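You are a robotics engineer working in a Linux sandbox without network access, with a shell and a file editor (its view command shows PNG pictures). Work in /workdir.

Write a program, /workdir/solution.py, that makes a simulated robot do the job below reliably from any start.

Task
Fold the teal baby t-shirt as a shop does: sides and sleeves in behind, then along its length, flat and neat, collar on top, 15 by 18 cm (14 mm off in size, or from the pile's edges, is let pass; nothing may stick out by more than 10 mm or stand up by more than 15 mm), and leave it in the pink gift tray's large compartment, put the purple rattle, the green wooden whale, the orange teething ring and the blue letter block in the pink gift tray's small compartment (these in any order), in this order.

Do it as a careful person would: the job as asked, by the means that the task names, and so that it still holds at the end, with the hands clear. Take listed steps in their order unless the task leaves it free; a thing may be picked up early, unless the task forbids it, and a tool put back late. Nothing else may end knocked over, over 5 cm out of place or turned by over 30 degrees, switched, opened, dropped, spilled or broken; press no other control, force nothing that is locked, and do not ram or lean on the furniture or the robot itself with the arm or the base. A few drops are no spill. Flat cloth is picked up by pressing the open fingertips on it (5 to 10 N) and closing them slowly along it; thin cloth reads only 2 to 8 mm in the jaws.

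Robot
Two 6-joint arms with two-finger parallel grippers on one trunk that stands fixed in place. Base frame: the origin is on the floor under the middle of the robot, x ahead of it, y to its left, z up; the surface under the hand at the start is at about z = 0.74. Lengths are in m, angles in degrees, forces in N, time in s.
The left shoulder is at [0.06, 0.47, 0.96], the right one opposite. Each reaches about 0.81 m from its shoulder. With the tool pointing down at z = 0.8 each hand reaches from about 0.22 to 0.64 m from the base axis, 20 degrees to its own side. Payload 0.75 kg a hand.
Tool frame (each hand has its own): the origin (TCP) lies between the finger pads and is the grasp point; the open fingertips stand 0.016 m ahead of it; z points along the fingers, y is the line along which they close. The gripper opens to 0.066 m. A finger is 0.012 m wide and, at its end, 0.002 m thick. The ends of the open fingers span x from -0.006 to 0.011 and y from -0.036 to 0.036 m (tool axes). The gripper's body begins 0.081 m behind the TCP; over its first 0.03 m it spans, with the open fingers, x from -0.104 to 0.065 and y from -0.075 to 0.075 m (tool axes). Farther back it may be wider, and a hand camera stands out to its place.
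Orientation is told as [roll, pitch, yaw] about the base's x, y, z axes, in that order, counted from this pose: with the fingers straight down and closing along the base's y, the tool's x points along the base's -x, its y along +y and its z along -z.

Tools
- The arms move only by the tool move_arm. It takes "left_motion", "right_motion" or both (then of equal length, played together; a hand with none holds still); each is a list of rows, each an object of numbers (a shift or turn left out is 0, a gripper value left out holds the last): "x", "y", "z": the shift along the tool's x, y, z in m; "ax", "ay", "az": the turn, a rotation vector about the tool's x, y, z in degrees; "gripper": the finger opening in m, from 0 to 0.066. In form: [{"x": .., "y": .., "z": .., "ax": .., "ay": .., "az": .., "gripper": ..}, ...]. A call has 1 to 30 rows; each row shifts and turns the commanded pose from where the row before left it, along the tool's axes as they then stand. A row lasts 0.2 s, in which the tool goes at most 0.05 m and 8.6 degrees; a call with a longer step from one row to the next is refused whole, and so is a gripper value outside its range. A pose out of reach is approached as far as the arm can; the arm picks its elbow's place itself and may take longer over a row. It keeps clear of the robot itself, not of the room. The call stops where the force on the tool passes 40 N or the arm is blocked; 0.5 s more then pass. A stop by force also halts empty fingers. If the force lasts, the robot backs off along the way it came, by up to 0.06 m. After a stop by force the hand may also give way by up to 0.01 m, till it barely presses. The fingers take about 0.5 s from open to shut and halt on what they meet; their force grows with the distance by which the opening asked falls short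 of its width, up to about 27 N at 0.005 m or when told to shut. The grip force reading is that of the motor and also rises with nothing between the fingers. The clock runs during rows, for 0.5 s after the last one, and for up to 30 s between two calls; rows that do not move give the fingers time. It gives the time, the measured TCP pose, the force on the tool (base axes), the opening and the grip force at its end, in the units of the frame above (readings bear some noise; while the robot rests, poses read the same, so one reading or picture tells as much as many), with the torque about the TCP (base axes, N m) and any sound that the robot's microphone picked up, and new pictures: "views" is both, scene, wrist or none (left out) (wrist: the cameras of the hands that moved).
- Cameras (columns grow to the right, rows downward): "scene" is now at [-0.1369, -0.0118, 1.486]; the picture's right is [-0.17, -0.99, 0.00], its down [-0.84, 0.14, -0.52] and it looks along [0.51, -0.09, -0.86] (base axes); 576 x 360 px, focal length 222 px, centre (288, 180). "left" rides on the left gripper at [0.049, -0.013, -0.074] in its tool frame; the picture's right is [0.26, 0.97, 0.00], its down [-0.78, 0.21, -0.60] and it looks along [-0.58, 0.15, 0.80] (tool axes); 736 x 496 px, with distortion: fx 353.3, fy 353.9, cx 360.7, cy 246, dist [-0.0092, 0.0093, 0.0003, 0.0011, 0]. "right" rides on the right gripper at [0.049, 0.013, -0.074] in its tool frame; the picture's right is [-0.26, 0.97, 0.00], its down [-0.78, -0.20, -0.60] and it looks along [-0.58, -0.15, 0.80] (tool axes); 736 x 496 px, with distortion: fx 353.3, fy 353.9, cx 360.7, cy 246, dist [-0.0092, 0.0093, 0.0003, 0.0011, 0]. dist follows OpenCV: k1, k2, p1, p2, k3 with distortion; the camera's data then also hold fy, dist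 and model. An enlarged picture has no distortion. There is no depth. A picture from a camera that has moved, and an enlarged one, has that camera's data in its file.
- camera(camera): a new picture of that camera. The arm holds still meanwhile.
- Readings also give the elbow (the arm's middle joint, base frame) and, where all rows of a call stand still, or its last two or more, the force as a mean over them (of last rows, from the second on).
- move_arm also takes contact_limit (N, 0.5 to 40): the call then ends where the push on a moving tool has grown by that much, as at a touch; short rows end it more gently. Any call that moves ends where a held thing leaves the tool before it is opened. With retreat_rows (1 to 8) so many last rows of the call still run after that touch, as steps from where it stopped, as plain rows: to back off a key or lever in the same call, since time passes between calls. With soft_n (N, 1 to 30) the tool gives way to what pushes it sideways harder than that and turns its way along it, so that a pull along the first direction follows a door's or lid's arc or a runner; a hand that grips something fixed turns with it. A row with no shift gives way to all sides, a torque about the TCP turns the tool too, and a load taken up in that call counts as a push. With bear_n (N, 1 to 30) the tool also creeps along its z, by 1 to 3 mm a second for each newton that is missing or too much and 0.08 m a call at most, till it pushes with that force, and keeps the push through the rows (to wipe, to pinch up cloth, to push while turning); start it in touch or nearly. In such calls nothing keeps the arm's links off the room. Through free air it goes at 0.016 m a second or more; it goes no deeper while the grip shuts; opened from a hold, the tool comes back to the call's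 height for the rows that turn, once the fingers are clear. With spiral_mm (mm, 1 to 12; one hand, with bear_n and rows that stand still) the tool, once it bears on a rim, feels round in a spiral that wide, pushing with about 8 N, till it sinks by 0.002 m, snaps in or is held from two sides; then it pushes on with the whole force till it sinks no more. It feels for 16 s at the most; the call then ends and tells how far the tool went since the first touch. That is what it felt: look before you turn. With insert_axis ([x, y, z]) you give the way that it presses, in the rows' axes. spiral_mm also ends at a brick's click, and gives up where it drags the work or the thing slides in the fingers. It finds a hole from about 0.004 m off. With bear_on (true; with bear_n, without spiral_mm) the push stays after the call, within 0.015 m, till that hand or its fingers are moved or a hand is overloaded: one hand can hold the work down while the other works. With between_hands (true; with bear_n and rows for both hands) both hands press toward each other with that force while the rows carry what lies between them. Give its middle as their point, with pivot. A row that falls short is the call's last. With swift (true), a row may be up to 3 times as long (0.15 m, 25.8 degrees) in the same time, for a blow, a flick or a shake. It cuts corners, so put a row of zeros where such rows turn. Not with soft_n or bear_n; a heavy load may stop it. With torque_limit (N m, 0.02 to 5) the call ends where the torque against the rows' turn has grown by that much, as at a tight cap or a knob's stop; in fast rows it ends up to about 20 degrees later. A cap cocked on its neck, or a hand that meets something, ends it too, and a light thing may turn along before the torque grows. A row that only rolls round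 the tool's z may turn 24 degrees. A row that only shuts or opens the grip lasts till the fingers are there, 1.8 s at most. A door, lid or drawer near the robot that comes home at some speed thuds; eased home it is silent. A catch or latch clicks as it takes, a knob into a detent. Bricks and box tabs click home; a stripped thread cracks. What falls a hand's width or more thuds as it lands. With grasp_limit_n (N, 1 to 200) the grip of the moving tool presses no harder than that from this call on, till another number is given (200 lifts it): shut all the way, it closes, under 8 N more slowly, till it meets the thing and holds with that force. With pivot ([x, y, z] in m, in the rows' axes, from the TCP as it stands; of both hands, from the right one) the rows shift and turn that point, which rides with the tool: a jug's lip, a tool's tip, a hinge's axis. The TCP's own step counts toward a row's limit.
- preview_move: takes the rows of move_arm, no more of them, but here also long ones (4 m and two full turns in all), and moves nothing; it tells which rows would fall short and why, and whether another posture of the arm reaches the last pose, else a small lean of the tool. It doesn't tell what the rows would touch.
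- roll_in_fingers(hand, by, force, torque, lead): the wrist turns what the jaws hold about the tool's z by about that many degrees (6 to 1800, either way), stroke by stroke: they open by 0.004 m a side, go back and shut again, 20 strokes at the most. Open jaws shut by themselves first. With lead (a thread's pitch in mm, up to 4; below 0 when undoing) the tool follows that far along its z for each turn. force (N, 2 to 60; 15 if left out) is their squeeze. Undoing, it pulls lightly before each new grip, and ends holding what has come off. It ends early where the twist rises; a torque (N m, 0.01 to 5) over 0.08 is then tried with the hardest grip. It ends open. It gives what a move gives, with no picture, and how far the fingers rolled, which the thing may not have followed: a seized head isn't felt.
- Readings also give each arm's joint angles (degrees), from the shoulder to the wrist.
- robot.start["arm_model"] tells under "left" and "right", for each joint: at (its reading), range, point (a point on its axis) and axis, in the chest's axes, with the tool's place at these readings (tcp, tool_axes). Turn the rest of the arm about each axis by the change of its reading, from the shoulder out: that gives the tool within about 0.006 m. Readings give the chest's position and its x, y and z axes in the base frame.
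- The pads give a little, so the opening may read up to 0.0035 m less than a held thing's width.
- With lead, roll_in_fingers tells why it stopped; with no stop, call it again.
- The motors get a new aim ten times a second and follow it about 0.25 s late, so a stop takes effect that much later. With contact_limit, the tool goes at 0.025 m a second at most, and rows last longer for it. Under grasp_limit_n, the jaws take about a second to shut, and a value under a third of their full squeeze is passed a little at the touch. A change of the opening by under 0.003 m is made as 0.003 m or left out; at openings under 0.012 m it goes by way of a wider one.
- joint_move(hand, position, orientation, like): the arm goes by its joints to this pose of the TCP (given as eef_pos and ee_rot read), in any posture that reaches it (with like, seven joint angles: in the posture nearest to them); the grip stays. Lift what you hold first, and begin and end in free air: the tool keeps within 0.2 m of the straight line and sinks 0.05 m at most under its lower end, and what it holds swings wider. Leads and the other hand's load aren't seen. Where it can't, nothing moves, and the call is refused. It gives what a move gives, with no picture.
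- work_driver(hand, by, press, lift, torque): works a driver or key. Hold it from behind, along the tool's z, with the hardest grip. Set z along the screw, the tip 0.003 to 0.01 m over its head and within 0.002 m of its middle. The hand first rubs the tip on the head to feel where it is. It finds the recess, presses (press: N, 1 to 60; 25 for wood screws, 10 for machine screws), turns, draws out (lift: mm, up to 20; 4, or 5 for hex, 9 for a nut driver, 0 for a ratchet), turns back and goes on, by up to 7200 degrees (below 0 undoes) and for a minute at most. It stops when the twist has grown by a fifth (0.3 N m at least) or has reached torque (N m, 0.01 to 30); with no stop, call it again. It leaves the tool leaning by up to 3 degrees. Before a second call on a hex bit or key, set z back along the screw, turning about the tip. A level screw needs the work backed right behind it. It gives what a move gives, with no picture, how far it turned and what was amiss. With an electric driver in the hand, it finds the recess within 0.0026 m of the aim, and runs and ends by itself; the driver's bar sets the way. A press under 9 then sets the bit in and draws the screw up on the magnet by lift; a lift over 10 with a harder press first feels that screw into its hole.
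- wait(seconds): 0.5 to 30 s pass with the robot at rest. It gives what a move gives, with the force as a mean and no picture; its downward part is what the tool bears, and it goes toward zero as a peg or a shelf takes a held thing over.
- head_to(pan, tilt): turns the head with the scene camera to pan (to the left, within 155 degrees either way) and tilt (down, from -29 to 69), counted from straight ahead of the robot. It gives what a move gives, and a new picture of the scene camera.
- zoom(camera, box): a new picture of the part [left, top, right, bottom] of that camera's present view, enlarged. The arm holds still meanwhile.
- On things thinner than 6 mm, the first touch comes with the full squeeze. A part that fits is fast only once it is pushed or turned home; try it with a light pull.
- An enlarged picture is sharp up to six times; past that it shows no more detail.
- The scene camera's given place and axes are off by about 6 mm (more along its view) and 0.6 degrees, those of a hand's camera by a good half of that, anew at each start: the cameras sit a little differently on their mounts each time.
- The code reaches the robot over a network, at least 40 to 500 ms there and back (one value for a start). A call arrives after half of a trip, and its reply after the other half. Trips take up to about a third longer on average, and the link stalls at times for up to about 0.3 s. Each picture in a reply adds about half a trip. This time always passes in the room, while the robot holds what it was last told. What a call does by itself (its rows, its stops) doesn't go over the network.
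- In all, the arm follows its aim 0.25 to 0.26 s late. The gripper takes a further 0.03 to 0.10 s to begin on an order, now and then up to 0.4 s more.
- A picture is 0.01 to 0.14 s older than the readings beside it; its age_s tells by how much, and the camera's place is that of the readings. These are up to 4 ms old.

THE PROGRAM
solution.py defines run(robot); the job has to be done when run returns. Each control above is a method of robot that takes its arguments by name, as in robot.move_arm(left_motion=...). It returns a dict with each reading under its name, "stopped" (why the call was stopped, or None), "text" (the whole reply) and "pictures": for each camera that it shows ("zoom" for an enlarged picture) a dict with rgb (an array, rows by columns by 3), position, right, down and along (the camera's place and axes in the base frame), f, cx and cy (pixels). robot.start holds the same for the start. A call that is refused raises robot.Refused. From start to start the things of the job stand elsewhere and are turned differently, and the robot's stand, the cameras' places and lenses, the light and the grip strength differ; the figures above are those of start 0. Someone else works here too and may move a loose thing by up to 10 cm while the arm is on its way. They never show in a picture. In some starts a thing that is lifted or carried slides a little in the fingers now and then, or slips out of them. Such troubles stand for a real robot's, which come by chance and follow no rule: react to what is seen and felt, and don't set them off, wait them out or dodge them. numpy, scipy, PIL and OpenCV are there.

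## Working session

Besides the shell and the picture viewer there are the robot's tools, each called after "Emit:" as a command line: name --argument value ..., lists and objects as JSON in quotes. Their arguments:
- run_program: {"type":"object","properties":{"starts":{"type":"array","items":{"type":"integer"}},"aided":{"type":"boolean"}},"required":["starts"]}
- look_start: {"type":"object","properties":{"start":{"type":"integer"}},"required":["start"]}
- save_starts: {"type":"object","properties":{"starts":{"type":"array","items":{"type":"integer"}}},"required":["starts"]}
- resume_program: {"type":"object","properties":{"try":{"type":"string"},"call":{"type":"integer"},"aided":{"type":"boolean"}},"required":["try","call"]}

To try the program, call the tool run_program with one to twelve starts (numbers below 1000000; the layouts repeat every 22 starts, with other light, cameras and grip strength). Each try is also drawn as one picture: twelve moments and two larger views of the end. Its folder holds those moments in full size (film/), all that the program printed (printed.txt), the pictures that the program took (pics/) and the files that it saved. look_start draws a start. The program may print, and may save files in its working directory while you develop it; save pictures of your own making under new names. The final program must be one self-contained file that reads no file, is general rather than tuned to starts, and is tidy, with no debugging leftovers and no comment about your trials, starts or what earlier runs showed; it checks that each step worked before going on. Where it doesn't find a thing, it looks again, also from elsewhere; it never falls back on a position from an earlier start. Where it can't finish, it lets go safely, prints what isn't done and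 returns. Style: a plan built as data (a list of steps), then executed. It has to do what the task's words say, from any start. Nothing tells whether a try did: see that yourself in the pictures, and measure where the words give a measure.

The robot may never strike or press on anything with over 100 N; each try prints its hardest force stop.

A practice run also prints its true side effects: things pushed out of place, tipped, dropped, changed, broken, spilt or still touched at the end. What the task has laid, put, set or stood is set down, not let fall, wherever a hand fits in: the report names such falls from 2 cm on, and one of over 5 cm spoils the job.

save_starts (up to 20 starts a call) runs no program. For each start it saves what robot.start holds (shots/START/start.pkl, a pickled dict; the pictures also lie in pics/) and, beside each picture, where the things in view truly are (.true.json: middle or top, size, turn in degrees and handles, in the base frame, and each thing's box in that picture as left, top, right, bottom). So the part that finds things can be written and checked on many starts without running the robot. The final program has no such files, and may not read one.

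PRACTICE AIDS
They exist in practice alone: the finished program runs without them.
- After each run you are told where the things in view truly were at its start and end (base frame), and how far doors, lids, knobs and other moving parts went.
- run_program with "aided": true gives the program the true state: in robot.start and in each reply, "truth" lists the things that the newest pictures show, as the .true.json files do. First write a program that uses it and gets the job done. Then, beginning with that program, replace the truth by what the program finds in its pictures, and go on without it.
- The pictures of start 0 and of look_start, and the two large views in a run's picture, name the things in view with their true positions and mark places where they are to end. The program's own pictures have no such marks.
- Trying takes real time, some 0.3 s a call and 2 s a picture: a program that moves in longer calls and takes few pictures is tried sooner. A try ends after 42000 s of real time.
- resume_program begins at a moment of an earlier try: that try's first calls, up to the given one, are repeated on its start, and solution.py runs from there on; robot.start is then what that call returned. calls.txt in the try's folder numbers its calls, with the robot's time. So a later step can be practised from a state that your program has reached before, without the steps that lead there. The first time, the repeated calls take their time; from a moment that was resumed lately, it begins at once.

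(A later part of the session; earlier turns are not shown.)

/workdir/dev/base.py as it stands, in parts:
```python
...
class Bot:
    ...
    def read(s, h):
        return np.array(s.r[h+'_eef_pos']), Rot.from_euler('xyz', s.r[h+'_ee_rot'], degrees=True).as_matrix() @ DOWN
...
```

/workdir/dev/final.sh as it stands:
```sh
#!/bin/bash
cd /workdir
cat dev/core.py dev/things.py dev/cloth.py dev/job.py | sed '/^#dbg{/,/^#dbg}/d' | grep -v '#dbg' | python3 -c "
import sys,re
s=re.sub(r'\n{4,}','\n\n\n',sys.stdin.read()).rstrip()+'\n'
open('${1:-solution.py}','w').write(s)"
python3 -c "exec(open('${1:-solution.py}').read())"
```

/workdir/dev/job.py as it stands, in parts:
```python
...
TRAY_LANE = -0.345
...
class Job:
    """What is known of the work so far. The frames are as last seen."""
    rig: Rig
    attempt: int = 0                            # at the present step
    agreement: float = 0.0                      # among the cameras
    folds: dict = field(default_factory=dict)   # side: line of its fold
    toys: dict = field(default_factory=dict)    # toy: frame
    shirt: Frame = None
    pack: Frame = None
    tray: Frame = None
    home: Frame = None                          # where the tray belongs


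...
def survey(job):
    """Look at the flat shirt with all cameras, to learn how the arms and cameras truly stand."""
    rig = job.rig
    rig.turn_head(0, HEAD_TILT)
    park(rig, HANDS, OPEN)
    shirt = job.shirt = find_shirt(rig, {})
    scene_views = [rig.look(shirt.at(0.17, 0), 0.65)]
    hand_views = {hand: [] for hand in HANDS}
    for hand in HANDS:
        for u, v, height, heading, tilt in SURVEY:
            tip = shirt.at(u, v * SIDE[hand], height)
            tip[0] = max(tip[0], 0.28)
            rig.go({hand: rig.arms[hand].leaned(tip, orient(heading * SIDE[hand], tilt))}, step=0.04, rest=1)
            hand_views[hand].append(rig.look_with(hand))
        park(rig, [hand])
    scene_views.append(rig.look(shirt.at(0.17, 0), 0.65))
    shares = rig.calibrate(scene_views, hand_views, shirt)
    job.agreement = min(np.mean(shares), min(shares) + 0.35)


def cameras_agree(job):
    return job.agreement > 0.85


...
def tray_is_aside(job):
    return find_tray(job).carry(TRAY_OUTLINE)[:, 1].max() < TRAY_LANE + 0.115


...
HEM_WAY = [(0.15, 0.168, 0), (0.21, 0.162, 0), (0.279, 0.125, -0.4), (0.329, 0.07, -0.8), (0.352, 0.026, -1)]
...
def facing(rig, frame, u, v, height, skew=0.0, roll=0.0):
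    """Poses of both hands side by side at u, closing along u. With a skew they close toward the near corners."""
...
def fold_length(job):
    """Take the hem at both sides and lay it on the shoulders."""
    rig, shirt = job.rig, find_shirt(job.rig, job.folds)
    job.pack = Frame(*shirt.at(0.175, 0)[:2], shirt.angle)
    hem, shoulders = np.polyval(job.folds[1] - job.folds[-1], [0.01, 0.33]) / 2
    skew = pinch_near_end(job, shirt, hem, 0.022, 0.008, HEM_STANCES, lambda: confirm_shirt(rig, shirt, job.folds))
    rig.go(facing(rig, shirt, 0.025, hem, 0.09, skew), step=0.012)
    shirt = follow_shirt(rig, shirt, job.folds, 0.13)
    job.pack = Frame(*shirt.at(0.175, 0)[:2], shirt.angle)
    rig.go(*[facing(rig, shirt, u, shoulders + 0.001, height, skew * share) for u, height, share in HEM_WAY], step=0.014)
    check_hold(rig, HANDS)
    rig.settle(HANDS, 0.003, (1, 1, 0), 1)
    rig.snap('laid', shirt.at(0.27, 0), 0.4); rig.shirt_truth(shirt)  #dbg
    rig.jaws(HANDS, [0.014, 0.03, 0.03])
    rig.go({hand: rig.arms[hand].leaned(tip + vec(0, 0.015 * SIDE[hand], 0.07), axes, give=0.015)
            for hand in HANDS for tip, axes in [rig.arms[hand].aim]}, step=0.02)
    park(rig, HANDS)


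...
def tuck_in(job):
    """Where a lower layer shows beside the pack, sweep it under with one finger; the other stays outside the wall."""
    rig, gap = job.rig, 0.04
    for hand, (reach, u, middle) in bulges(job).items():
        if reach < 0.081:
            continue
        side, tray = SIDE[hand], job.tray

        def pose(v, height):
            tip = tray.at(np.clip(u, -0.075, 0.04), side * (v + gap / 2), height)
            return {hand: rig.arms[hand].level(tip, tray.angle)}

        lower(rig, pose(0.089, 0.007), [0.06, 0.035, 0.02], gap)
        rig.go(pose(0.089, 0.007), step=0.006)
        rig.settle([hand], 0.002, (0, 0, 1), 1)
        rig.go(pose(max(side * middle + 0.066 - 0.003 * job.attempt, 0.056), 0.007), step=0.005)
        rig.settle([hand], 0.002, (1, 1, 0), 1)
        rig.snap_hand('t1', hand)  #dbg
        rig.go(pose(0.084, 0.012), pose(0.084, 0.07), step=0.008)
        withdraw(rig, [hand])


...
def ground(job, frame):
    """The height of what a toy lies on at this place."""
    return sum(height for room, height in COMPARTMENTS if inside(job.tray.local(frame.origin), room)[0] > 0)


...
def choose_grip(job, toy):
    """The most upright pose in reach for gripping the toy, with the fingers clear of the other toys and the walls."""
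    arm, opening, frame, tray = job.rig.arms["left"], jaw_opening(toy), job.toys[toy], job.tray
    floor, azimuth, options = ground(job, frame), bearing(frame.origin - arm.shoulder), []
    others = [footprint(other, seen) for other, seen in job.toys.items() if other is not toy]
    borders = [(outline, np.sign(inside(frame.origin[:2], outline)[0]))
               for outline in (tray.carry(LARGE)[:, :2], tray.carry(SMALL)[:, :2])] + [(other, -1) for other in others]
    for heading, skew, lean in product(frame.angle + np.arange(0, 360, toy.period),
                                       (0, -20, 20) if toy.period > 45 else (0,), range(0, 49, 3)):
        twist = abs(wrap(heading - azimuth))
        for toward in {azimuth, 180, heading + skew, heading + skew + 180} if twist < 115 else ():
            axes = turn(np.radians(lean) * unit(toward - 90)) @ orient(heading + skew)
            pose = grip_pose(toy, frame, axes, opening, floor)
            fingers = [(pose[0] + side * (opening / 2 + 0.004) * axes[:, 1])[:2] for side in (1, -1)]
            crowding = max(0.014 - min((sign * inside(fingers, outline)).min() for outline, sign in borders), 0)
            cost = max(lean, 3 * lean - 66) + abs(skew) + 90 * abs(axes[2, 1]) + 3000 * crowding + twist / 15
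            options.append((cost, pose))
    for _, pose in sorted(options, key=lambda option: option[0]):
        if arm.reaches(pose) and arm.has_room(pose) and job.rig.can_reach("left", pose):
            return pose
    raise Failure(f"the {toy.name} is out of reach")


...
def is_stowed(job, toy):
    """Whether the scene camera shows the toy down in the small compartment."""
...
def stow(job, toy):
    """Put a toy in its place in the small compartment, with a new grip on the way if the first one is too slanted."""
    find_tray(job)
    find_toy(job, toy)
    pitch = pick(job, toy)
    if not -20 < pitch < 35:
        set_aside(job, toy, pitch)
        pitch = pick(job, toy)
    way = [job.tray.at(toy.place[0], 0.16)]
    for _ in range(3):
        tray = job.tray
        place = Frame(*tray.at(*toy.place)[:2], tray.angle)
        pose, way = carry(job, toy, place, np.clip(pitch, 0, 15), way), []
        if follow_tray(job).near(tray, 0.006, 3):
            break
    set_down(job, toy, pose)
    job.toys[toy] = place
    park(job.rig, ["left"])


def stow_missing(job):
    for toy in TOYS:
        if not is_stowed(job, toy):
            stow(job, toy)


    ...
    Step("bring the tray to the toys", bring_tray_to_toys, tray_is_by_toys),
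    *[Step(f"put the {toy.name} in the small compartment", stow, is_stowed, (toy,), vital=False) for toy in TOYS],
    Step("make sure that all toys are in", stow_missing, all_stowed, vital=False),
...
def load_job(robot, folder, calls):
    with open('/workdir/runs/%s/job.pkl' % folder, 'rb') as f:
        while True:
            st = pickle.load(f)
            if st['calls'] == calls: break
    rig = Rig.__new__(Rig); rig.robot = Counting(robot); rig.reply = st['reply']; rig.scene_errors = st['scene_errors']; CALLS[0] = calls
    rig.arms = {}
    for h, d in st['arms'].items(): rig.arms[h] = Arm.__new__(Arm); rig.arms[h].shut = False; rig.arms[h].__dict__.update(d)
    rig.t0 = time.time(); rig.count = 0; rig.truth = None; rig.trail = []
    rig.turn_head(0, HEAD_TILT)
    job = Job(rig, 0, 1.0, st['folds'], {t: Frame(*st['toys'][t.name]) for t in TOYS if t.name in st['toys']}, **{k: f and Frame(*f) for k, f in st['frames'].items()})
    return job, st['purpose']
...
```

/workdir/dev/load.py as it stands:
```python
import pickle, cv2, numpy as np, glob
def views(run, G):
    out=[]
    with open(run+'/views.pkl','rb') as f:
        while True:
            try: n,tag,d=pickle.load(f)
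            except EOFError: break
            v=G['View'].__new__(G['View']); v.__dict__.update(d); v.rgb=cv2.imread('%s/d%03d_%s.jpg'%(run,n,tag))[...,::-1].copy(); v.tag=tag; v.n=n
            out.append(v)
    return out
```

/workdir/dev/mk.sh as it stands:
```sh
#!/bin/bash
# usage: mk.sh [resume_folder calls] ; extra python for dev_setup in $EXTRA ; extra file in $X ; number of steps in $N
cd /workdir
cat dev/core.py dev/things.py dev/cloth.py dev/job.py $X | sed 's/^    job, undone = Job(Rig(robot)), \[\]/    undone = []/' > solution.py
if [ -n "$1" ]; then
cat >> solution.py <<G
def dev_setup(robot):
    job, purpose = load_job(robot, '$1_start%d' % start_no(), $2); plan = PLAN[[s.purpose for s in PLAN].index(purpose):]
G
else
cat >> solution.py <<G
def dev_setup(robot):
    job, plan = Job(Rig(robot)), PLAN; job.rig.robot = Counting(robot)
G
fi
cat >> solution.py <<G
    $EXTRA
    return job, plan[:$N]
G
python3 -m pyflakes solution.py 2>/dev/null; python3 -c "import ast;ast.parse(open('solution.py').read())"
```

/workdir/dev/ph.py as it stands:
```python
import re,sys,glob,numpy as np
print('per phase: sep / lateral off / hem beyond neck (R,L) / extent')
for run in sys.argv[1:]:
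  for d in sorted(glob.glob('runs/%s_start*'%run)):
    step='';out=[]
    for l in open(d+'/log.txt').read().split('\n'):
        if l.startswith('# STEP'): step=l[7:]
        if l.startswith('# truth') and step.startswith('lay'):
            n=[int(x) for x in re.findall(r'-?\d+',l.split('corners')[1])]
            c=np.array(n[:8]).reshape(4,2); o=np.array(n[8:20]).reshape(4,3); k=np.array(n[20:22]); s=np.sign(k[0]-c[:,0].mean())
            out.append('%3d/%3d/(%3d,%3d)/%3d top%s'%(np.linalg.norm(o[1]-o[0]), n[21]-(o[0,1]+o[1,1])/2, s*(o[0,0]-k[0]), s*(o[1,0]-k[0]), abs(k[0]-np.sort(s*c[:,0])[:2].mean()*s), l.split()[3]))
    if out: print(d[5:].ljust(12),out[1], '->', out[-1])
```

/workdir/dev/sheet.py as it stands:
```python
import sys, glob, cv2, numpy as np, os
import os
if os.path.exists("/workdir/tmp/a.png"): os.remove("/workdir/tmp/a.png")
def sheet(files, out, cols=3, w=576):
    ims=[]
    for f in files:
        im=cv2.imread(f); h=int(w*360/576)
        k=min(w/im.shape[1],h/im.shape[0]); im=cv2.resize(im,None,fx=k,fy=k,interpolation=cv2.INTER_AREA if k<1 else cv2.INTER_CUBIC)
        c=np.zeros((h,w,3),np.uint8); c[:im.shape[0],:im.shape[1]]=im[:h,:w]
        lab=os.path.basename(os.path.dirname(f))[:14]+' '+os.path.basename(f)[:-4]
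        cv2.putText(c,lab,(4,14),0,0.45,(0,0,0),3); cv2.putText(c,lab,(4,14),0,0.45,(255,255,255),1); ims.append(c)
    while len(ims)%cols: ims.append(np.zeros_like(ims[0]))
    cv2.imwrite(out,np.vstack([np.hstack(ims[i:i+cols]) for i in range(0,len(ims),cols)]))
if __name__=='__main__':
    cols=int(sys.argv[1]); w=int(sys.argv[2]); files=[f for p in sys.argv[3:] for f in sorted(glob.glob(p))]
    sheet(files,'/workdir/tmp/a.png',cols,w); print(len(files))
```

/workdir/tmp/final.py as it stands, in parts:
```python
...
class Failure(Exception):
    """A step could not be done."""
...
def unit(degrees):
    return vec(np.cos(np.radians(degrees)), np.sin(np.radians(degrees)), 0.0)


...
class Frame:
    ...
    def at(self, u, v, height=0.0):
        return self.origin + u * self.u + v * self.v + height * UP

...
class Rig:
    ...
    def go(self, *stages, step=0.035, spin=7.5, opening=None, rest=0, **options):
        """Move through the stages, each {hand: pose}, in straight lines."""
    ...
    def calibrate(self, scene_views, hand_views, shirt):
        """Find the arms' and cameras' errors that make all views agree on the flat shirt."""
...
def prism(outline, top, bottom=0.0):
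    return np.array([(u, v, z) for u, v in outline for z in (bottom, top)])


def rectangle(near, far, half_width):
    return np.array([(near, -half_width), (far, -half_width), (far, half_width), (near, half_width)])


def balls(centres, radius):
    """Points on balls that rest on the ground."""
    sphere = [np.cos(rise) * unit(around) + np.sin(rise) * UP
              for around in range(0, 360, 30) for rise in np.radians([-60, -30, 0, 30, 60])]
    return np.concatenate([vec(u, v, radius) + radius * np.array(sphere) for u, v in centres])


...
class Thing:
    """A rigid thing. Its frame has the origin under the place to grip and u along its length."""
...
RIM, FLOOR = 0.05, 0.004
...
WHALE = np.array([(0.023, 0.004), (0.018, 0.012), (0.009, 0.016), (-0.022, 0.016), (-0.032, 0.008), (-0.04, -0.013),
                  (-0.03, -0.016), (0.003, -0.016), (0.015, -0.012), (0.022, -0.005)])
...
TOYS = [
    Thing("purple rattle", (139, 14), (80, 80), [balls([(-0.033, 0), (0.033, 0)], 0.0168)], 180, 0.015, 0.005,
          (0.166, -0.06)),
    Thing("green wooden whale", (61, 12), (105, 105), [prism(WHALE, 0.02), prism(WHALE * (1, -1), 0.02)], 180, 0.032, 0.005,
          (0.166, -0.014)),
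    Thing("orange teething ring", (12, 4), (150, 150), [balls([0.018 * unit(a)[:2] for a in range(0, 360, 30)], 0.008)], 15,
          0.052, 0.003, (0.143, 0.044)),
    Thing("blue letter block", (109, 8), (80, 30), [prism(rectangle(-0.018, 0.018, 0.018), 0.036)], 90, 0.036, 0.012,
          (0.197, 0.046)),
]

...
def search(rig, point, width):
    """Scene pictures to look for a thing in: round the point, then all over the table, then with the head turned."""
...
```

```bash
cd /workdir && python3 - <<'F'
p='dev/job.py'; s=open(p).read()
def rep(a,b):
    global s
    assert s.count(a)==1,(s.count(a),a)
    s=s.replace(a,b)
rep('''    agreement: float = 0.0                      # among the cameras
''','''    agreement: tuple = (0.0,)                   # of each picture of the survey with all others
''')
rep('''    shares = rig.calibrate(scene_views, hand_views, shirt)
    job.agreement = min(np.mean(shares), min(shares) + 0.35)
''','''    job.agreement = rig.calibrate(scene_views, hand_views, shirt)
''')
rep('''    return job.agreement > 0.85''','''    return min(job.agreement) > 0.5 and np.mean(job.agreement) > 0.85''')
rep('''max() < TRAY_LANE + 0.115''','''max() < TRAY_LANE + 0.13''')
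rep('''side * middle + 0.066 - 0.003 * job.attempt, 0.056''','''side * middle + 0.065, 0.056''')
rep('''            options.append((cost, pose))
''','''            if not floor or crowding < 0.01:
                options.append((cost, pose))
''')
rep('''    raise Failure(f"the {toy.name} is out of reach")''','''    raise Failure(f"the fingers do not get at the {toy.name}")''')
rep('''    way = [job.tray.at(toy.place[0], 0.16)]
''','''    way = [] if ground(job, job.toys[toy]) else [job.tray.at(toy.place[0], 0.16)]
''')
rep('''def stow_missing(job):''','''def is_set_down(job, toy):
    """As is_stowed, but a toy that has slipped into the compartment is first to be taken up and given its place."""
    return is_stowed(job, toy) and toy in job.toys and ground(job, job.toys[toy]) == FLOOR


def stow_missing(job):''')
rep('''stow, is_stowed, (toy,)''','''stow, is_set_down, (toy,)''')
rep('''    rig.go(*[facing(rig, shirt, u, shoulders + 0.001, height, skew * share) for u, height, share in HEM_WAY], step=0.014)
''','''    rig.go(*[facing(rig, shirt, u, shoulders + 0.001, height, skew * share) for u, height, share in HEM_WAY],
           step=0.014)
''')
rep("job = Job(rig, 0, 1.0,","job = Job(rig, 0, (1.0,),")
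open(p,'w').write(s)
p='dev/things.py'; s=open(p).read()
rep('''    Thing("purple rattle", (139, 14), (80, 80), [balls([(-0.033, 0), (0.033, 0)], 0.0168)], 180, 0.015, 0.005,
          (0.166, -0.06)),
    Thing("green wooden whale", (61, 12), (105, 105), [prism(WHALE, 0.02), prism(WHALE * (1, -1), 0.02)], 180, 0.032, 0.005,
          (0.166, -0.014)),
    Thing("orange teething ring", (12, 4), (150, 150), [balls([0.018 * unit(a)[:2] for a in range(0, 360, 30)], 0.008)], 15,
          0.052, 0.003, (0.143, 0.044)),
    Thing("blue letter block", (109, 8), (80, 30), [prism(rectangle(-0.018, 0.018, 0.018), 0.036)], 90, 0.036, 0.012,
          (0.197, 0.046)),
''','''    Thing("purple rattle", (139, 14), (80, 80), [balls([(-0.033, 0), (0.033, 0)], 0.0168)],
          period=180, width=0.015, grip=0.005, place=(0.166, -0.06)),
    Thing("green wooden whale", (61, 12), (105, 105), [prism(WHALE, 0.02), prism(WHALE * (1, -1), 0.02)],
          period=180, width=0.032, grip=0.005, place=(0.166, -0.014)),
    Thing("orange teething ring", (12, 4), (150, 150), [balls([0.018 * unit(a)[:2] for a in range(0, 360, 30)], 0.008)],
          period=15, width=0.052, grip=0.003, place=(0.143, 0.044)),
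    Thing("blue letter block", (109, 8), (80, 30), [prism(rectangle(-0.018, 0.018, 0.018), 0.036)],
          period=90, width=0.036, grip=0.012, place=(0.197, 0.046)),
''')
open(p,'w').write(s)
F
grep -h "^# calib" runs/0[23]*/log.txt | python3 -c "
import sys,re
r=[]
for l in sys.stdin:
    a=[float(x) for x in re.search(r'\) \[([^\]]*)\]',l).group(1).split()]; r.append((round(sum(a)/len(a),2),min(a)))
print(len(r),sorted(r)[:8], sorted(x[1] for x in r)[:8])"
cat > dev/names.py <<'F'
import ast,sys,builtins,symtable,re
src=open(sys.argv[1]).read(); t=symtable.symtable(src,'f','exec')
glob={s.get_name() for s in t.get_symbols() if s.is_assigned() or s.is_imported()}
def walk(t):
    for s in t.get_symbols():
        if s.is_global() and s.is_referenced() and s.get_name() not in glob and not hasattr(builtins,s.get_name()): print('undefined',s.get_name(),t.get_name())
        if t.get_type()=='function' and s.is_local() and not s.is_referenced() and not s.get_name().startswith(('_','.')) and not any(s.get_name() in [x.get_name() for x in c.get_symbols()] for c in t.get_children()): print('unused local',s.get_name(),t.get_name())
    for c in t.get_children(): walk(c)
walk(t)
for n in glob|set(re.findall(r'def (\w+)',src)):
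    if len(re.findall(r'\b%s\b'%n,src))<2: print('unused',n)
F
dev/final.sh tmp/final.py; python3 dev/names.py tmp/final.py; echo "" > dev/x0.py; X=dev/x0.py N=99 EXTRA='pass' dev/mk.sh; python3 dev/names.py solution.py | grep undefined
```

```text
56 [(0.96, 0.82), (0.96, 0.82), (0.96, 0.85), (0.97, 0.86), (0.97, 0.88), (0.97, 0.88), (0.97, 0.88), (0.97, 0.88)] [0.82, 0.82, 0.85, 0.86, 0.87, 0.87, 0.88, 0.88]
unused local self line
unused local opening line
unused local rows line
unused local rest go
unused local self shifted
unused local shift shifted
unused local openings jaws
unused local within settle
unused local weights settle
unused local top prism
unused local bottom prism
unused local radius balls
unused local sphere balls
unused local contour inside
unused local frame divider
unused local height above
unused local push pushing
unused local offsets slide
unused local misses slide
unused local at poses
unused local folds find_shirt
unused local share follow_shirt
unused local shoulders fold_length
unused local height lay_in
unused local u bulges
unused local v bulges
unused local clear set_down
unused local space toys_within
unused run
```

Emit:
run_program --starts '[200,201,203,204,205,206,209,212]' --aided true

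```text
start 200: the program ran to its end; ended at 796 s after 467 calls; force stops 0; side effects: none; picture: runs/037_start200/film.png
truly, at the start (base frame, m): pink gift tray's large compartment top [0.517, -0.375, 0.744], turned -70.0 degrees; teal baby t-shirt middle [0.46, 0.01, 0.742], its own corners (two of the hem, then the upper outer ends) [[0.277, -0.124, 0.742], [0.279, 0.146, 0.745], [0.549, 0.218, 0.743], [0.546, -0.2, 0.743]], the middle of its top edge [0.62, 0.009, 0.742], 100% lying open; purple rattle middle [0.405, 0.292, 0.756], turned -153.0 degrees; pink gift tray's small compartment top [0.673, -0.319, 0.744], turned -70.0 degrees; green wooden whale middle [0.648, 0.408, 0.75], turned -99.0 degrees; orange teething ring middle [0.633, 0.252, 0.748], turned 97.0 degrees; blue letter block middle [0.381, 0.467, 0.758], turned 141.0 degrees; pink gift tray middle [0.571, -0.355, 0.765], turned -70.0 degrees
truly, at the end (base frame, m): pink gift tray's large compartment top [0.52, -0.375, 0.744], turned -69.0 degrees; teal baby t-shirt middle [0.542, -0.371, 0.757], its own corners (two of the hem, then the upper outer ends) [[0.47, -0.417, 0.75], [0.451, -0.36, 0.752], [0.552, -0.419, 0.759], [0.502, -0.333, 0.753]], the middle of its top edge [0.459, -0.402, 0.75], 26% lying open; purple rattle middle [0.697, -0.368, 0.76], turned -156.0 degrees; pink gift tray's small compartment top [0.675, -0.316, 0.744], turned -69.0 degrees; green wooden whale middle [0.68, -0.317, 0.754], turned -155.0 degrees; orange teething ring middle [0.626, -0.273, 0.752], turned 156.0 degrees; blue letter block middle [0.678, -0.254, 0.762], turned -156.0 degrees; pink gift tray middle [0.574, -0.354, 0.765], turned -69.0 degrees; blue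 marble box middle [0.34, -0.755, 0.758], turned -85.0 degrees; green puzzle box middle [0.44, -0.755, 0.758], turned -93.0 degrees
Not yet done: tuck in what sticks out of the pack
Not yet done: tuck in what sticks out of the pack
Not yet done: tuck in what sticks out of the pack
Not yet done: tuck in what sticks out of the pack
Not done: tuck in what sticks out of the pack

start 201: the program ran to its end; ended at 445 s after 393 calls; force stops 0; side effects: none; picture: runs/037_start201/film.png
truly, at the start (base frame, m): pink gift tray's large compartment top [0.445, -0.353, 0.744], turned -101.0 degrees; teal baby t-shirt middle [0.45, 0.045, 0.742], its own corners (two of the hem, then the upper outer ends) [[0.263, -0.083, 0.742], [0.273, 0.186, 0.745], [0.545, 0.25, 0.743], [0.53, -0.168, 0.743]], the middle of its top edge [0.61, 0.039, 0.742], 100% lying open; purple rattle middle [0.383, 0.471, 0.756], turned 67.0 degrees; pink gift tray's small compartment top [0.608, -0.386, 0.744], turned -101.0 degrees; green wooden whale middle [0.536, 0.299, 0.75], turned -32.0 degrees; orange teething ring middle [0.386, 0.292, 0.748], turned -120.0 degrees; blue letter block middle [0.549, 0.408, 0.758], turned 83.0 degrees; pink gift tray middle [0.502, -0.364, 0.765], turned -101.0 degrees
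truly, at the end (base frame, m): pink gift tray's large compartment top [0.444, -0.352, 0.744], turned -100.0 degrees; teal baby t-shirt middle [0.468, -0.352, 0.756], its own corners (two of the hem, then the upper outer ends) [[0.385, -0.351, 0.752], [0.398, -0.309, 0.759], [0.437, -0.403, 0.758], [0.468, -0.296, 0.753]], the middle of its top edge [0.382, -0.327, 0.753], 26% lying open; purple rattle middle [0.597, -0.449, 0.76], turned -12.0 degrees; pink gift tray's small compartment top [0.608, -0.381, 0.744], turned -100.0 degrees; green wooden whale middle [0.593, -0.396, 0.754], turned -10.0 degrees; orange teething ring middle [0.588, -0.335, 0.752], turned -98.0 degrees; blue letter block middle [0.647, -0.341, 0.762], turned 80.0 degrees; pink gift tray middle [0.501, -0.362, 0.765], turned -100.0 degrees; blue marble box middle [0.34, -0.755, 0.758], turned -85.0 degrees; green puzzle box middle [0.44, -0.755, 0.758], turned -93.0 degrees
All steps are done.

start 203: the program ran to its end; ended at 495 s after 390 calls; force stops 0; side effects: none; picture: runs/037_start203/film.png
truly, at the start (base frame, m): pink gift tray's large compartment top [0.441, -0.309, 0.744], turned -86.0 degrees; teal baby t-shirt middle [0.445, 0.076, 0.742], its own corners (two of the hem, then the upper outer ends) [[0.251, -0.041, 0.742], [0.276, 0.227, 0.745], [0.551, 0.277, 0.743], [0.513, -0.14, 0.743]], the middle of its top edge [0.605, 0.062, 0.742], 100% lying open; purple rattle middle [0.303, 0.299, 0.756], turned 17.0 degrees; pink gift tray's small compartment top [0.607, -0.297, 0.744], turned -86.0 degrees; green wooden whale middle [0.445, 0.378, 0.75], turned -2.0 degrees; orange teething ring middle [0.365, 0.396, 0.748], turned -88.0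 degrees; blue letter block middle [0.32, 0.459, 0.758], turned 94.0 degrees
truly, at the end (base frame, m): pink gift tray's large compartment top [0.442, -0.307, 0.744], turned -85.0 degrees; teal baby t-shirt middle [0.466, -0.303, 0.756], its own corners (two of the hem, then the upper outer ends) [[0.39, -0.332, 0.753], [0.375, -0.282, 0.752], [0.453, -0.356, 0.76], [0.448, -0.251, 0.754]], the middle of its top edge [0.378, -0.305, 0.752], 26% lying open; purple rattle middle [0.612, -0.355, 0.76], turned 5.0 degrees; pink gift tray's small compartment top [0.608, -0.291, 0.744], turned -85.0 degrees; green wooden whale middle [0.594, -0.309, 0.754], turned 5.0 degrees; orange teething ring middle [0.577, -0.25, 0.752], turned -70.0 degrees; blue letter block middle [0.63, -0.242, 0.762], turned 96.0 degrees; blue marble box middle [0.29, -0.705, 0.758], turned -85.0 degrees; pink gift tray middle [0.5, -0.301, 0.765], turned -85.0 degrees; green puzzle box middle [0.39, -0.705, 0.758], turned -93.0 degrees; orange jacks box middle [0.49, -0.715, 0.755], turned -83.0 degrees; red domino box middle [0.295, -0.825, 0.757], turned -87.0 degrees; yellow crayon box middle [0.395, -0.825, 0.751], turned -94.0 degrees
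All steps are done.

start 204: the program ran to its end; ended at 566 s after 442 calls; force stops 2, the hardest at 40 N; side effects: none; picture: runs/037_start204/film.png
truly, at the start (base frame, m): pink gift tray's large compartment top [0.415, -0.38, 0.744], turned -83.0 degrees; teal baby t-shirt middle [0.445, -0.028, 0.742], its own corners (two of the hem, then the upper outer ends) [[0.277, -0.18, 0.742], [0.25, 0.087, 0.745], [0.51, 0.189, 0.743], [0.553, -0.227, 0.743]], the middle of its top edge [0.605, -0.011, 0.742], 100% lying open; purple rattle middle [0.358, 0.302, 0.756], turned -117.0 degrees; pink gift tray's small compartment top [0.58, -0.36, 0.744], turned -83.0 degrees; green wooden whale middle [0.712, 0.229, 0.75], turned -164.0 degrees; orange teething ring middle [0.632, 0.303, 0.748], turned -101.0 degrees; blue letter block middle [0.49, 0.283, 0.758], turned -87.0 degrees; pink gift tray middle [0.472, -0.373, 0.765], turned -83.0 degrees
truly, at the end (base frame, m): pink gift tray's large compartment top [0.415, -0.386, 0.744], turned -82.0 degrees; teal baby t-shirt middle [0.427, -0.382, 0.756], its own corners (two of the hem, then the upper outer ends) [[0.351, -0.43, 0.752], [0.337, -0.369, 0.753], [0.407, -0.387, 0.753], [0.403, -0.333, 0.753]], the middle of its top edge [0.34, -0.382, 0.755], 27% lying open; purple rattle middle [0.588, -0.425, 0.76], turned 9.0 degrees; pink gift tray's small compartment top [0.58, -0.363, 0.744], turned -82.0 degrees; green wooden whale middle [0.576, -0.376, 0.754], turned -159.0 degrees; orange teething ring middle [0.548, -0.321, 0.752], turned -68.0 degrees; blue letter block middle [0.595, -0.309, 0.762], turned -83.0 degrees; pink gift tray middle [0.472, -0.378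, 0.765], turned -82.0 degrees; blue marble box middle [0.34, -0.805, 0.758], turned -85.0 degrees; green puzzle box middle [0.44, -0.805, 0.758], turned -93.0 degrees
Not yet done: tuck in what sticks out of the pack
Not yet done: tuck in what sticks out of the pack
Trying to tuck in what sticks out of the pack: stopped in row 4 (right hand): the force on the tool passed its limit at 40 N (the readings are from after the stop)
Not yet done: tuck in what sticks out of the pack
Not yet done: tuck in what sticks out of the pack
Trying to put the green wooden whale in the small compartment: stopped in row 5 (left hand): the force on the tool passed its limit at 40 N (the readings are from after the stop)
Not yet done: put the green wooden whale in the small compartment
Not done: tuck in what sticks out of the pack

start 205: the program ran to its end; ended at 609 s after 391 calls; force stops 0; side effects: none; picture: runs/037_start205/film.png
truly, at the start (base frame, m): pink gift tray's large compartment top [0.426, -0.319, 0.744], turned -100.0 degrees; teal baby t-shirt middle [0.432, 0.022, 0.742], its own corners (two of the hem, then the upper outer ends) [[0.241, -0.1, 0.742], [0.259, 0.168, 0.745], [0.533, 0.224, 0.743], [0.505, -0.193, 0.743]], the middle of its top edge [0.592, 0.011, 0.742], 100% lying open; purple rattle middle [0.317, 0.301, 0.756], turned -83.0 degrees; pink gift tray's small compartment top [0.59, -0.349, 0.744], turned -100.0 degrees; green wooden whale middle [0.488, 0.393, 0.75], turned 81.0 degrees; orange teething ring middle [0.408, 0.258, 0.748], turned -81.0 degrees; blue letter block middle [0.399, 0.455, 0.758], turned -31.0 degrees; pink gift tray middle [0.483, -0.329, 0.765], turned -100.0 degrees
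truly, at the end (base frame, m): pink gift tray's large compartment top [0.427, -0.324, 0.744], turned -98.0 degrees; teal baby t-shirt middle [0.445, -0.325, 0.755], its own corners (two of the hem, then the upper outer ends) [[0.356, -0.34, 0.753], [0.366, -0.276, 0.753], [0.421, -0.377, 0.758], [0.436, -0.269, 0.753]], the middle of its top edge [0.358, -0.307, 0.751], 27% lying open; purple rattle middle [0.582, -0.412, 0.76], turned -10.0 degrees; pink gift tray's small compartment top [0.592, -0.348, 0.744], turned -98.0 degrees; green wooden whale middle [0.575, -0.367, 0.754], turned -4.0 degrees; orange teething ring middle [0.569, -0.301, 0.752], turned -60.0 degrees; blue letter block middle [0.627, -0.307, 0.762], turned -9.0 degrees; pink gift tray middle [0.485, -0.332, 0.765], turned -98.0 degrees; blue marble box middle [0.29, -0.755, 0.758], turned -85.0 degrees; green puzzle box middle [0.39, -0.755, 0.758], turned -93.0 degrees; orange jacks box middle [0.49, -0.765, 0.755], turned -83.0 degrees
All steps are done.

start 206: the program ran to its end; ended at 518 s after 400 calls; force stops 1, the hardest at 53 N; side effects: none; picture: runs/037_start206/film.png
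truly, at the start (base frame, m): pink gift tray's large compartment top [0.5, -0.326, 0.744], turned -99.0 degrees; teal baby t-shirt middle [0.472, 0.069, 0.742], its own corners (two of the hem, then the upper outer ends) [[0.28, -0.052, 0.742], [0.3, 0.216, 0.745], [0.575, 0.27, 0.743], [0.543, -0.147, 0.743]], the middle of its top edge [0.632, 0.056, 0.742], 100% lying open; purple rattle middle [0.352, 0.385, 0.756], turned 83.0 degrees; green wooden whale middle [0.692, 0.244, 0.75], turned 156.0 degrees; orange teething ring middle [0.57, 0.351, 0.748], turned -93.0 degrees; blue letter block middle [0.323, 0.513, 0.758], turned -119.0 degrees; pink gift tray middle [0.558, -0.335, 0.765], turned -99.0 degrees
truly, at the end (base frame, m): pink gift tray's large compartment top [0.502, -0.329, 0.744], turned -98.0 degrees; teal baby t-shirt middle [0.516, -0.337, 0.756], its own corners (two of the hem, then the upper outer ends) [[0.425, -0.34, 0.754], [0.429, -0.298, 0.754], [0.498, -0.385, 0.757], [0.515, -0.282, 0.754]], the middle of its top edge [0.435, -0.32, 0.753], 25% lying open; purple rattle middle [0.659, -0.418, 0.76], turned 168.0 degrees; pink gift tray's small compartment top [0.667, -0.352, 0.744], turned -98.0 degrees; green wooden whale middle [0.66, -0.353, 0.754], turned 178.0 degrees; orange teething ring middle [0.644, -0.282, 0.752], turned -62.0 degrees; blue letter block middle [0.689, -0.282, 0.762], turned -90.0 degrees; blue marble box middle [0.34, -0.755, 0.758], turned -85.0 degrees; pink gift tray middle [0.56, -0.337, 0.765], turned -98.0 degrees; green puzzle box middle [0.44, -0.755, 0.758], turned -93.0 degrees
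All steps are done.

start 209: the program ran to its end; ended at 568 s after 406 calls; force stops 1, the hardest at 40 N; side effects: none; picture: runs/037_start209/film.png
truly, at the start (base frame, m): pink gift tray's large compartment top [0.378, -0.327, 0.744], turned -106.0 degrees; teal baby t-shirt middle [0.39, 0.026, 0.742], its own corners (two of the hem, then the upper outer ends) [[0.204, -0.104, 0.742], [0.211, 0.165, 0.745], [0.483, 0.232, 0.743], [0.471, -0.186, 0.743]], the middle of its top edge [0.55, 0.021, 0.742], 100% lying open; purple rattle middle [0.36, 0.379, 0.756], turned 83.0 degrees; pink gift tray's small compartment top [0.538, -0.374, 0.744], turned -106.0 degrees; green wooden whale middle [0.492, 0.427, 0.75], turned 133.0 degrees; orange teething ring middle [0.432, 0.322, 0.748], turned -74.0 degrees; blue letter block middle [0.355, 0.479, 0.758], turned 140.0 degrees; pink gift tray middle [0.434, -0.344, 0.765], turned -106.0 degrees
truly, at the end (base frame, m): pink gift tray's large compartment top [0.377, -0.331, 0.744], turned -105.0 degrees; teal baby t-shirt middle [0.39, -0.339, 0.756], its own corners (two of the hem, then the upper outer ends) [[0.307, -0.345, 0.753], [0.314, -0.294, 0.752], [0.362, -0.382, 0.757], [0.377, -0.285, 0.753]], the middle of its top edge [0.306, -0.313, 0.752], 26% lying open; purple rattle middle [0.523, -0.435, 0.76], turned 165.0 degrees; pink gift tray's small compartment top [0.538, -0.373, 0.744], turned -105.0 degrees; green wooden whale middle [0.542, -0.391, 0.754], turned 163.0 degrees; orange teething ring middle [0.524, -0.325, 0.752], turned -61.0 degrees; blue letter block middle [0.57, -0.333, 0.762], turned 166.0 degrees; pink gift tray middle [0.433, -0.345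, 0.765], turned -105.0 degrees; green puzzle box middle [0.34, -0.755, 0.758], turned -93.0 degrees; blue marble box middle [0.24, -0.755, 0.758], turned -85.0 degrees; orange jacks box middle [0.44, -0.765, 0.755], turned -83.0 degrees
All steps are done.

start 212: the program ran to its end; ended at 485 s after 413 calls; force stops 0; side effects: none; picture: runs/037_start212/film.png
truly, at the start (base frame, m): pink gift tray's large compartment top [0.419, -0.371, 0.744], turned -74.0 degrees; teal baby t-shirt middle [0.45, 0.055, 0.742], its own corners (two of the hem, then the upper outer ends) [[0.26, -0.069, 0.742], [0.276, 0.2, 0.745], [0.55, 0.258, 0.743], [0.524, -0.159, 0.743]], the middle of its top edge [0.61, 0.045, 0.742], 100% lying open; purple rattle middle [0.33, 0.288, 0.756], turned -163.0 degrees; pink gift tray's small compartment top [0.578, -0.324, 0.744], turned -74.0 degrees; green wooden whale middle [0.689, 0.402, 0.75], turned -18.0 degrees; orange teething ring middle [0.454, 0.348, 0.748], turned 46.0 degrees; blue letter block middle [0.42, 0.47, 0.758], turned 46.0 degrees; pink gift tray middle [0.474, -0.355, 0.765], turned -74.0 degrees
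truly, at the end (base frame, m): pink gift tray's large compartment top [0.421, -0.373, 0.744], turned -73.0 degrees; teal baby t-shirt middle [0.444, -0.369, 0.756], its own corners (two of the hem, then the upper outer ends) [[0.37, -0.413, 0.753], [0.348, -0.37, 0.752], [0.427, -0.384, 0.755], [0.416, -0.32, 0.753]], the middle of its top edge [0.358, -0.378, 0.754], 26% lying open; purple rattle middle [0.6, -0.387, 0.76], turned -164.0 degrees; pink gift tray's small compartment top [0.58, -0.324, 0.744], turned -73.0 degrees; green wooden whale middle [0.571, -0.345, 0.754], turned 25.0 degrees; orange teething ring middle [0.54, -0.291, 0.752], turned 78.0 degrees; blue letter block middle [0.598, -0.271, 0.762], turned 107.0 degrees; pink gift tray middle [0.476, -0.356, 0.765], turned -73.0 degrees; blue marble box middle [0.34, -0.755, 0.758], turned -85.0 degrees; green puzzle box middle [0.44, -0.755, 0.758], turned -93.0 degrees
All steps are done.
```

```bash
cd /workdir; cat dev/ortho.py | head -40; python3 dev/ortho.py 037; python3 dev/ph.py 037; grep -H "bulges" runs/037*/log.txt | sed 's/runs.037_start//; s/.log.txt:# bulges//' | uniq
```

```text
import sys, pickle, cv2, numpy as np, glob
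sys.path.insert(0,'/workdir/dev')
from load import views
G={}; exec(open('/workdir/dev/core.py').read(),G)
tiles=[]
for run in [d for a in sys.argv[1:] for d in sorted(glob.glob('/workdir/runs/%s*'%a if '_' not in a else '/workdir/runs/'+a))]:
    try: tag,*fr=pickle.load(open(run+'/frames.pkl','rb'))
    except Exception: continue
    w=[x for x in views(run,G) if x.tag.startswith('top_')][-2]; fr=G['Frame'](*fr); res=0.0006
    u=np.arange(0.125,-0.125,-res); v=np.arange(0.105,-0.105,-res); U,V=np.meshgrid(u,v,indexing='ij')
    px=w.pixels(fr.carry(np.c_[U.ravel(),V.ravel(),np.full(U.size,0.014)])).astype(np.float32).reshape(*U.shape,2)
    im=cv2.remap(w.rgb,px[...,0],px[...,1],1); W=type('V',(),{'rgb':im,'shares':G['View'].shares})()
    m=G['cloth_mask'](W); cs=cv2.findContours(m,cv2.RETR_EXTERNAL,cv2.CHAIN_APPROX_NONE)[0]; c=max(cs,key=cv2.contourArea)
    r=cv2.minAreaRect(c); im=cv2.convertScaleAbs(im[...,::-1],alpha=1.35); cv2.polylines(im,[cv2.boxPoints(r).astype(int)],True,(255,255,255),1)
    cv2.putText(im,'%s %dx%d'%(run.split('/')[-1].replace('start',''),*sorted(np.array(r[1])*res*1000)),(4,16),0,0.55,(0,0,0),2); tiles.append(im)
n=min(len(tiles),5 if len(tiles) not in (6,11,12) else 6)
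while len(tiles)%n: tiles.append(0*tiles[0])
cv2.imwrite('/workdir/tmp/a.png',np.vstack([np.hstack(tiles[i:i+n]) for i in range(0,len(tiles),n)]))
per phase: sep / lateral off / hem beyond neck (R,L) / extent
037_start200  26/ -8/( 16, 29)/146 top0.773 ->  60/-12/( -4, -8)/147 top0.783
037_start201  16/ -9/( 13, 17)/149 top0.775 ->  43/  1/( -6,-12)/154 top0.777
037_start203  34/-10/( 21, 31)/147 top0.772 ->  52/  2/(-10,  1)/153 top0.779
037_start204  43/  9/( 13, 24)/146 top0.773 ->  62/ 18/( -3,  1)/150 top0.780
037_start205  44/  2/( 14, 26)/149 top0.772 ->  64/  0/( -2, -3)/153 top0.775
037_start206  40/-11/( 23, 18)/141 top0.775 ->  43/ -1/(  8,  9)/145 top0.778
037_start209  41/-13/( 14, 11)/150 top0.773 ->  51/  5/( -8, -2)/153 top0.777
037_start212  27/  0/( 18, 33)/145 top0.773 ->  49/ 12/(  0,  8)/144 top0.778
200 [25. -7.] {'left': (87, -39), 'right': (75, -43)}
200 [24. -7.] {'left': (87, -38), 'right': (75, -42)}
200 [24. -7.] {'left': (87, -38), 'right': (75, -43)}
200 [24. -7.] {'left': (87, -39), 'right': (75, -38)}
200 [24. -7.] {'left': (87, -39), 'right': (75, -40)}
200 [25. -8.] {'left': (87, -36), 'right': (76, -42)}
200 [24. -8.] {'left': (87, -36), 'right': (76, -42)}
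200 [25. -7.] {'left': (87, -35), 'right': (75, -39)}
201 [25.  5.] {'left': (80, -23), 'right': (73, 0)}
201 [25.  5.] {'left': (81, -23), 'right': (73, 28)}
203 [26.  8.] {'left': (78, -26), 'right': (80, -34)}
203 [26.  8.] {'left': (78, -27), 'right': (80, -35)}
204 [20. 11.] {'left': (73, -32), 'right': (95, -52)}
204 [21. 11.] {'left': (73, -31), 'right': (95, -49)}
204 [20. 11.] {'left': (73, -34), 'right': (95, -51)}
204 [21. 12.] {'left': (73, -32), 'right': (95, -49)}
204 [21. 12.] {'left': (73, -32), 'right': (95, -50)}
204 [21. 12.] {'left': (74, -35), 'right': (95, -54)}
204 [21. 12.] {'left': (74, -33), 'right': (95, -55)}
204 [21. 13.] {'left': (73, -31), 'right': (95, -48)}
205 [21.  1.] {'left': (80, -30), 'right': (75, -15)}
205 [21.  1.] {'left': (80, -32), 'right': (75, -16)}
206 [26. -5.] {'left': (82, -30), 'right': (71, -17)}
206 [25. -5.] {'left': (82, -32), 'right': (71, -13)}
209 [22. -0.] {'left': (79, -36), 'right': (81, -33)}
209 [22. -0.] {'left': (78, -37), 'right': (81, -32)}
212 [30.  0.] {'left': (80, -30), 'right': (79, -13)}
212 [30.  0.] {'left': (80, -31), 'right': (79, -13)}
```

View /workdir/tmp/a.png

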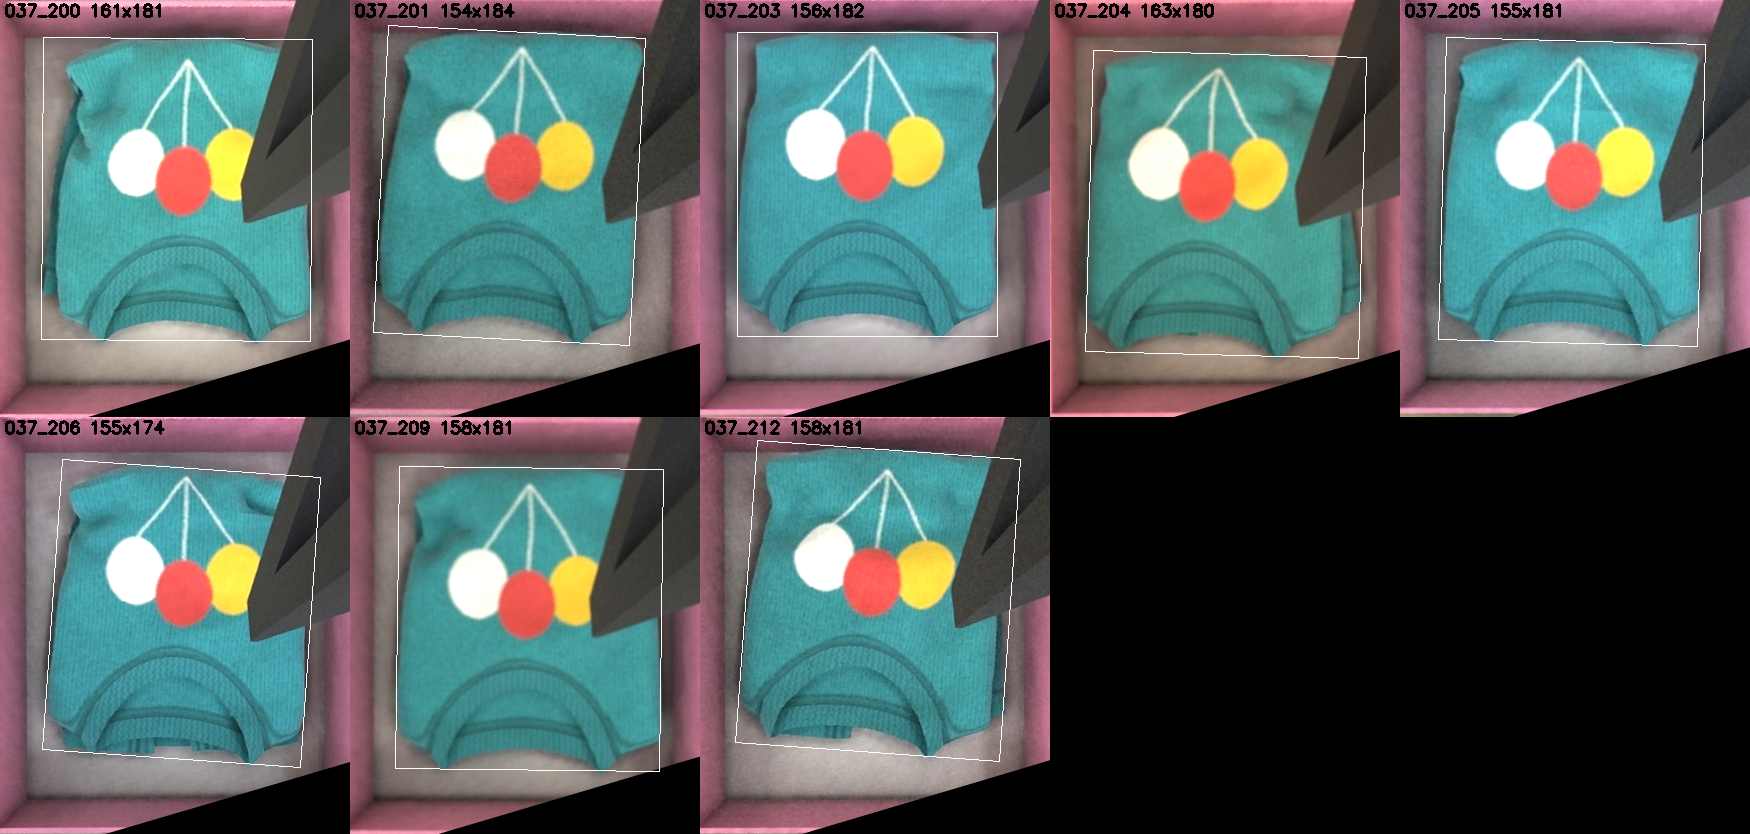

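```bash
cd /workdir && for s in 200 204; do sed -n '/STEP tuck.* 0$/,/STEP tuck.* 1$/p' runs/037_start$s/log.txt | grep -v "^# tray" | cut -c1-190; done; sed -n '/STEP tuck.* 2$/,/STEP tuck.* 3$/p' runs/037_start204/log.txt | grep -v "^# " | cut -c1-190; python3 dev/sheet.py 3 600 $(ls runs/037_start200/d*_t1_l.jpg | head -2) $(ls runs/037_start200/d*_done.jpg | tail -1) $(ls runs/037_start204/d*_t1_r.jpg | head -2) $(ls runs/037_start204/d*_done.jpg | tail -1)
```

```text
# STEP tuck in what sticks out of the pack 0
# CALL 231
# truth top 0.783 corners [ 81 -72] [78 61] [-62  67] [-61 -79] own [-64 -20  10] [-60  40  11] [ 12 -51  20] [-4 47 13] neck [-68  -2]
# bulges [25. -7.] {'left': (87, -39), 'right': (75, -43)}
lower     w2967 t443.1 | l [535 111 798] e[-2  4 -9] r[1 1 0] F[-12  10   2] o39.6 g0 
lower     w2967 t444.7 | l [537 108 781] e[ 0  1 -1] r[1 1 0] F[-12  10   1] o39.6 g0 
lower     w2968 t446.0 | l [537 107 768] e[0 0 1] r[1 1 0] F[-6  5  3] o39.6 g0 
tuck_in   w2973 t447.9 | l [536 106 750] e[-1 -2  3] r[0 1 0] F[ 0 -1  2] o39.6 g0 
settle    w2975 t449.1 | l [536 106 750] e[-1 -2  3] r[0 0 0] F[-9  7  8] o39.3 g0 
tuck_in   w2990 t451.7 | l [542  81 751] e[6 5 4] r[1 0 1] F[-1  2  6] o38.9 g0 
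settle    w2998 t452.9 | l [542  81 751] e[6 4 4] r[0 0 2] F[11 -6  8] o38.9 g0 
tuck_in   w3024 t457.0 | l [523  99 786] e[-14  -4 -24] r[2 2 0] F[ 2 -1 -5] o39.6 g0 
withdraw  w3028 t458.6 | l [532 105 824] e[ -5   2 -26] r[2 2 0] F[11 -9 -3] o39.6 g0 
park      w3030 t461.9 | l [301 458 968] e[ 1 -2 -2] r[0 1 0] F[6 0 0] o39.6 g0 
# truth top 0.783 corners [-61 -79] [ 80 -71] [78 62] [-62  68] own [-65 -19  10] [-61  40  11] [ 11 -50  20] [-4 47 13] neck [-68  -1]
# bulges [24. -7.] {'left': (87, -38), 'right': (75, -42)}
# STEP tuck in what sticks out of the pack 1
# STEP tuck in what sticks out of the pack 0
# CALL 198
# truth top 0.780 corners [ 74 -69] [78 63] [-66  79] [-58 -87] own [-71 -38  12] [-75  24  13] [-9 -3 13] [-6 50 13] neck [-74  11]
# bulges [20. 11.] {'left': (73, -32), 'right': (95, -52)}
lower     w2386 t292.8 | r [ 499 -108  800] e[-5 -2 -7] r[-1  1  0] F[-7 -7  2] o39.6 g0 
lower     w2387 t294.1 | r [ 504 -104  783] e[0 1 1] r[0 0 0] F[1 2 4] o39.6 g0 
lower     w2388 t295.2 | r [ 504 -104  768] e[0 1 1] r[0 0 0] F[1 2 3] o39.6 g0 
tuck_in   w2396 t296.7 | r [ 504 -104  748] e[1 1 1] r[0 0 0] F[0 0 6] o39.6 g0 
tuck_in   w2421 t298.8 | r [509 -81 749] e[ 5 -8  2] r[ 0  0 -1] F[-6 -7  8] o39.0 g0 
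settle    w2431 t299.7 | r [506 -72 749] e[2 0 2] r[ 0  0 -1] F[ -9 -12   8] o39.3 g0 
tuck_in   w2468 t303.1 | r [493 -97 786] e[-11   4 -24] r[-2  2  0] F[ 2  1 -6] o39.6 g0 
withdraw  w2474 t304.3 | r [ 497 -104  825] e[ -6  -4 -25] r[-1  2  0] F[14 12 -3] o39.6 g0 
park      w2476 t307.2 | r [ 301 -459  966] e[ 1  1 -4] r[0 0 0] F[5 0 1] o39.6 g0 
# truth top 0.780 corners [ 74 -69] [79 63] [-65  80] [-58 -86] own [-70 -37  12] [-75  25  13] [-9 -3 13] [-5 50 13] neck [-74  12]
# bulges [21. 11.] {'left': (73, -31), 'right': (95, -49)}
# STEP tuck in what sticks out of the pack 1
lower     w2542 t331.1 | r [485 -94 800] e[-2 -5 -7] r[0 1 0] F[-5 -3  2] o39.6 g0 
lower     w2549 t332.4 | r [489 -89 794] e[ 2  0 12] r[0 0 0] F[-7 -7 14] o39.0 g0 
lower     w2557 t333.5 | r [496 -82 793] e[ 9  7 26] r[ 2 -2  0] F[-3 -4 31] o38.4 g0 
tuck_in   w2569 t335.1 | r [499 -79 793] e[0 0 0] r[0 0 0] F[-3 -2  2] o39.6 g0 stopped in row 4 (right hand): the force on the tool passed its limit at 40 N (the readings are from after the
withdraw  w2575 t336.4 | r [495 -82 834] e[ -4  -3 -16] r[-1  1  0] F[ 1  0 -6] o39.6 g0  stops so far: 1, the hardest at 40 N
park      w2577 t339.5 | r [ 301 -458  967] e[ 1  2 -3] r[ 1 -1  0] F[7 0 0] o39.6 g0  stops so far: 1, the hardest at 40 N
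park      w2577 t340.4 | r [ 296 -461  966] e[-4 -1 -4] r[0 1 0] F[-5 -1 -3] o39.6 g0  stops so far: 1, the hardest at 40 N
6
```

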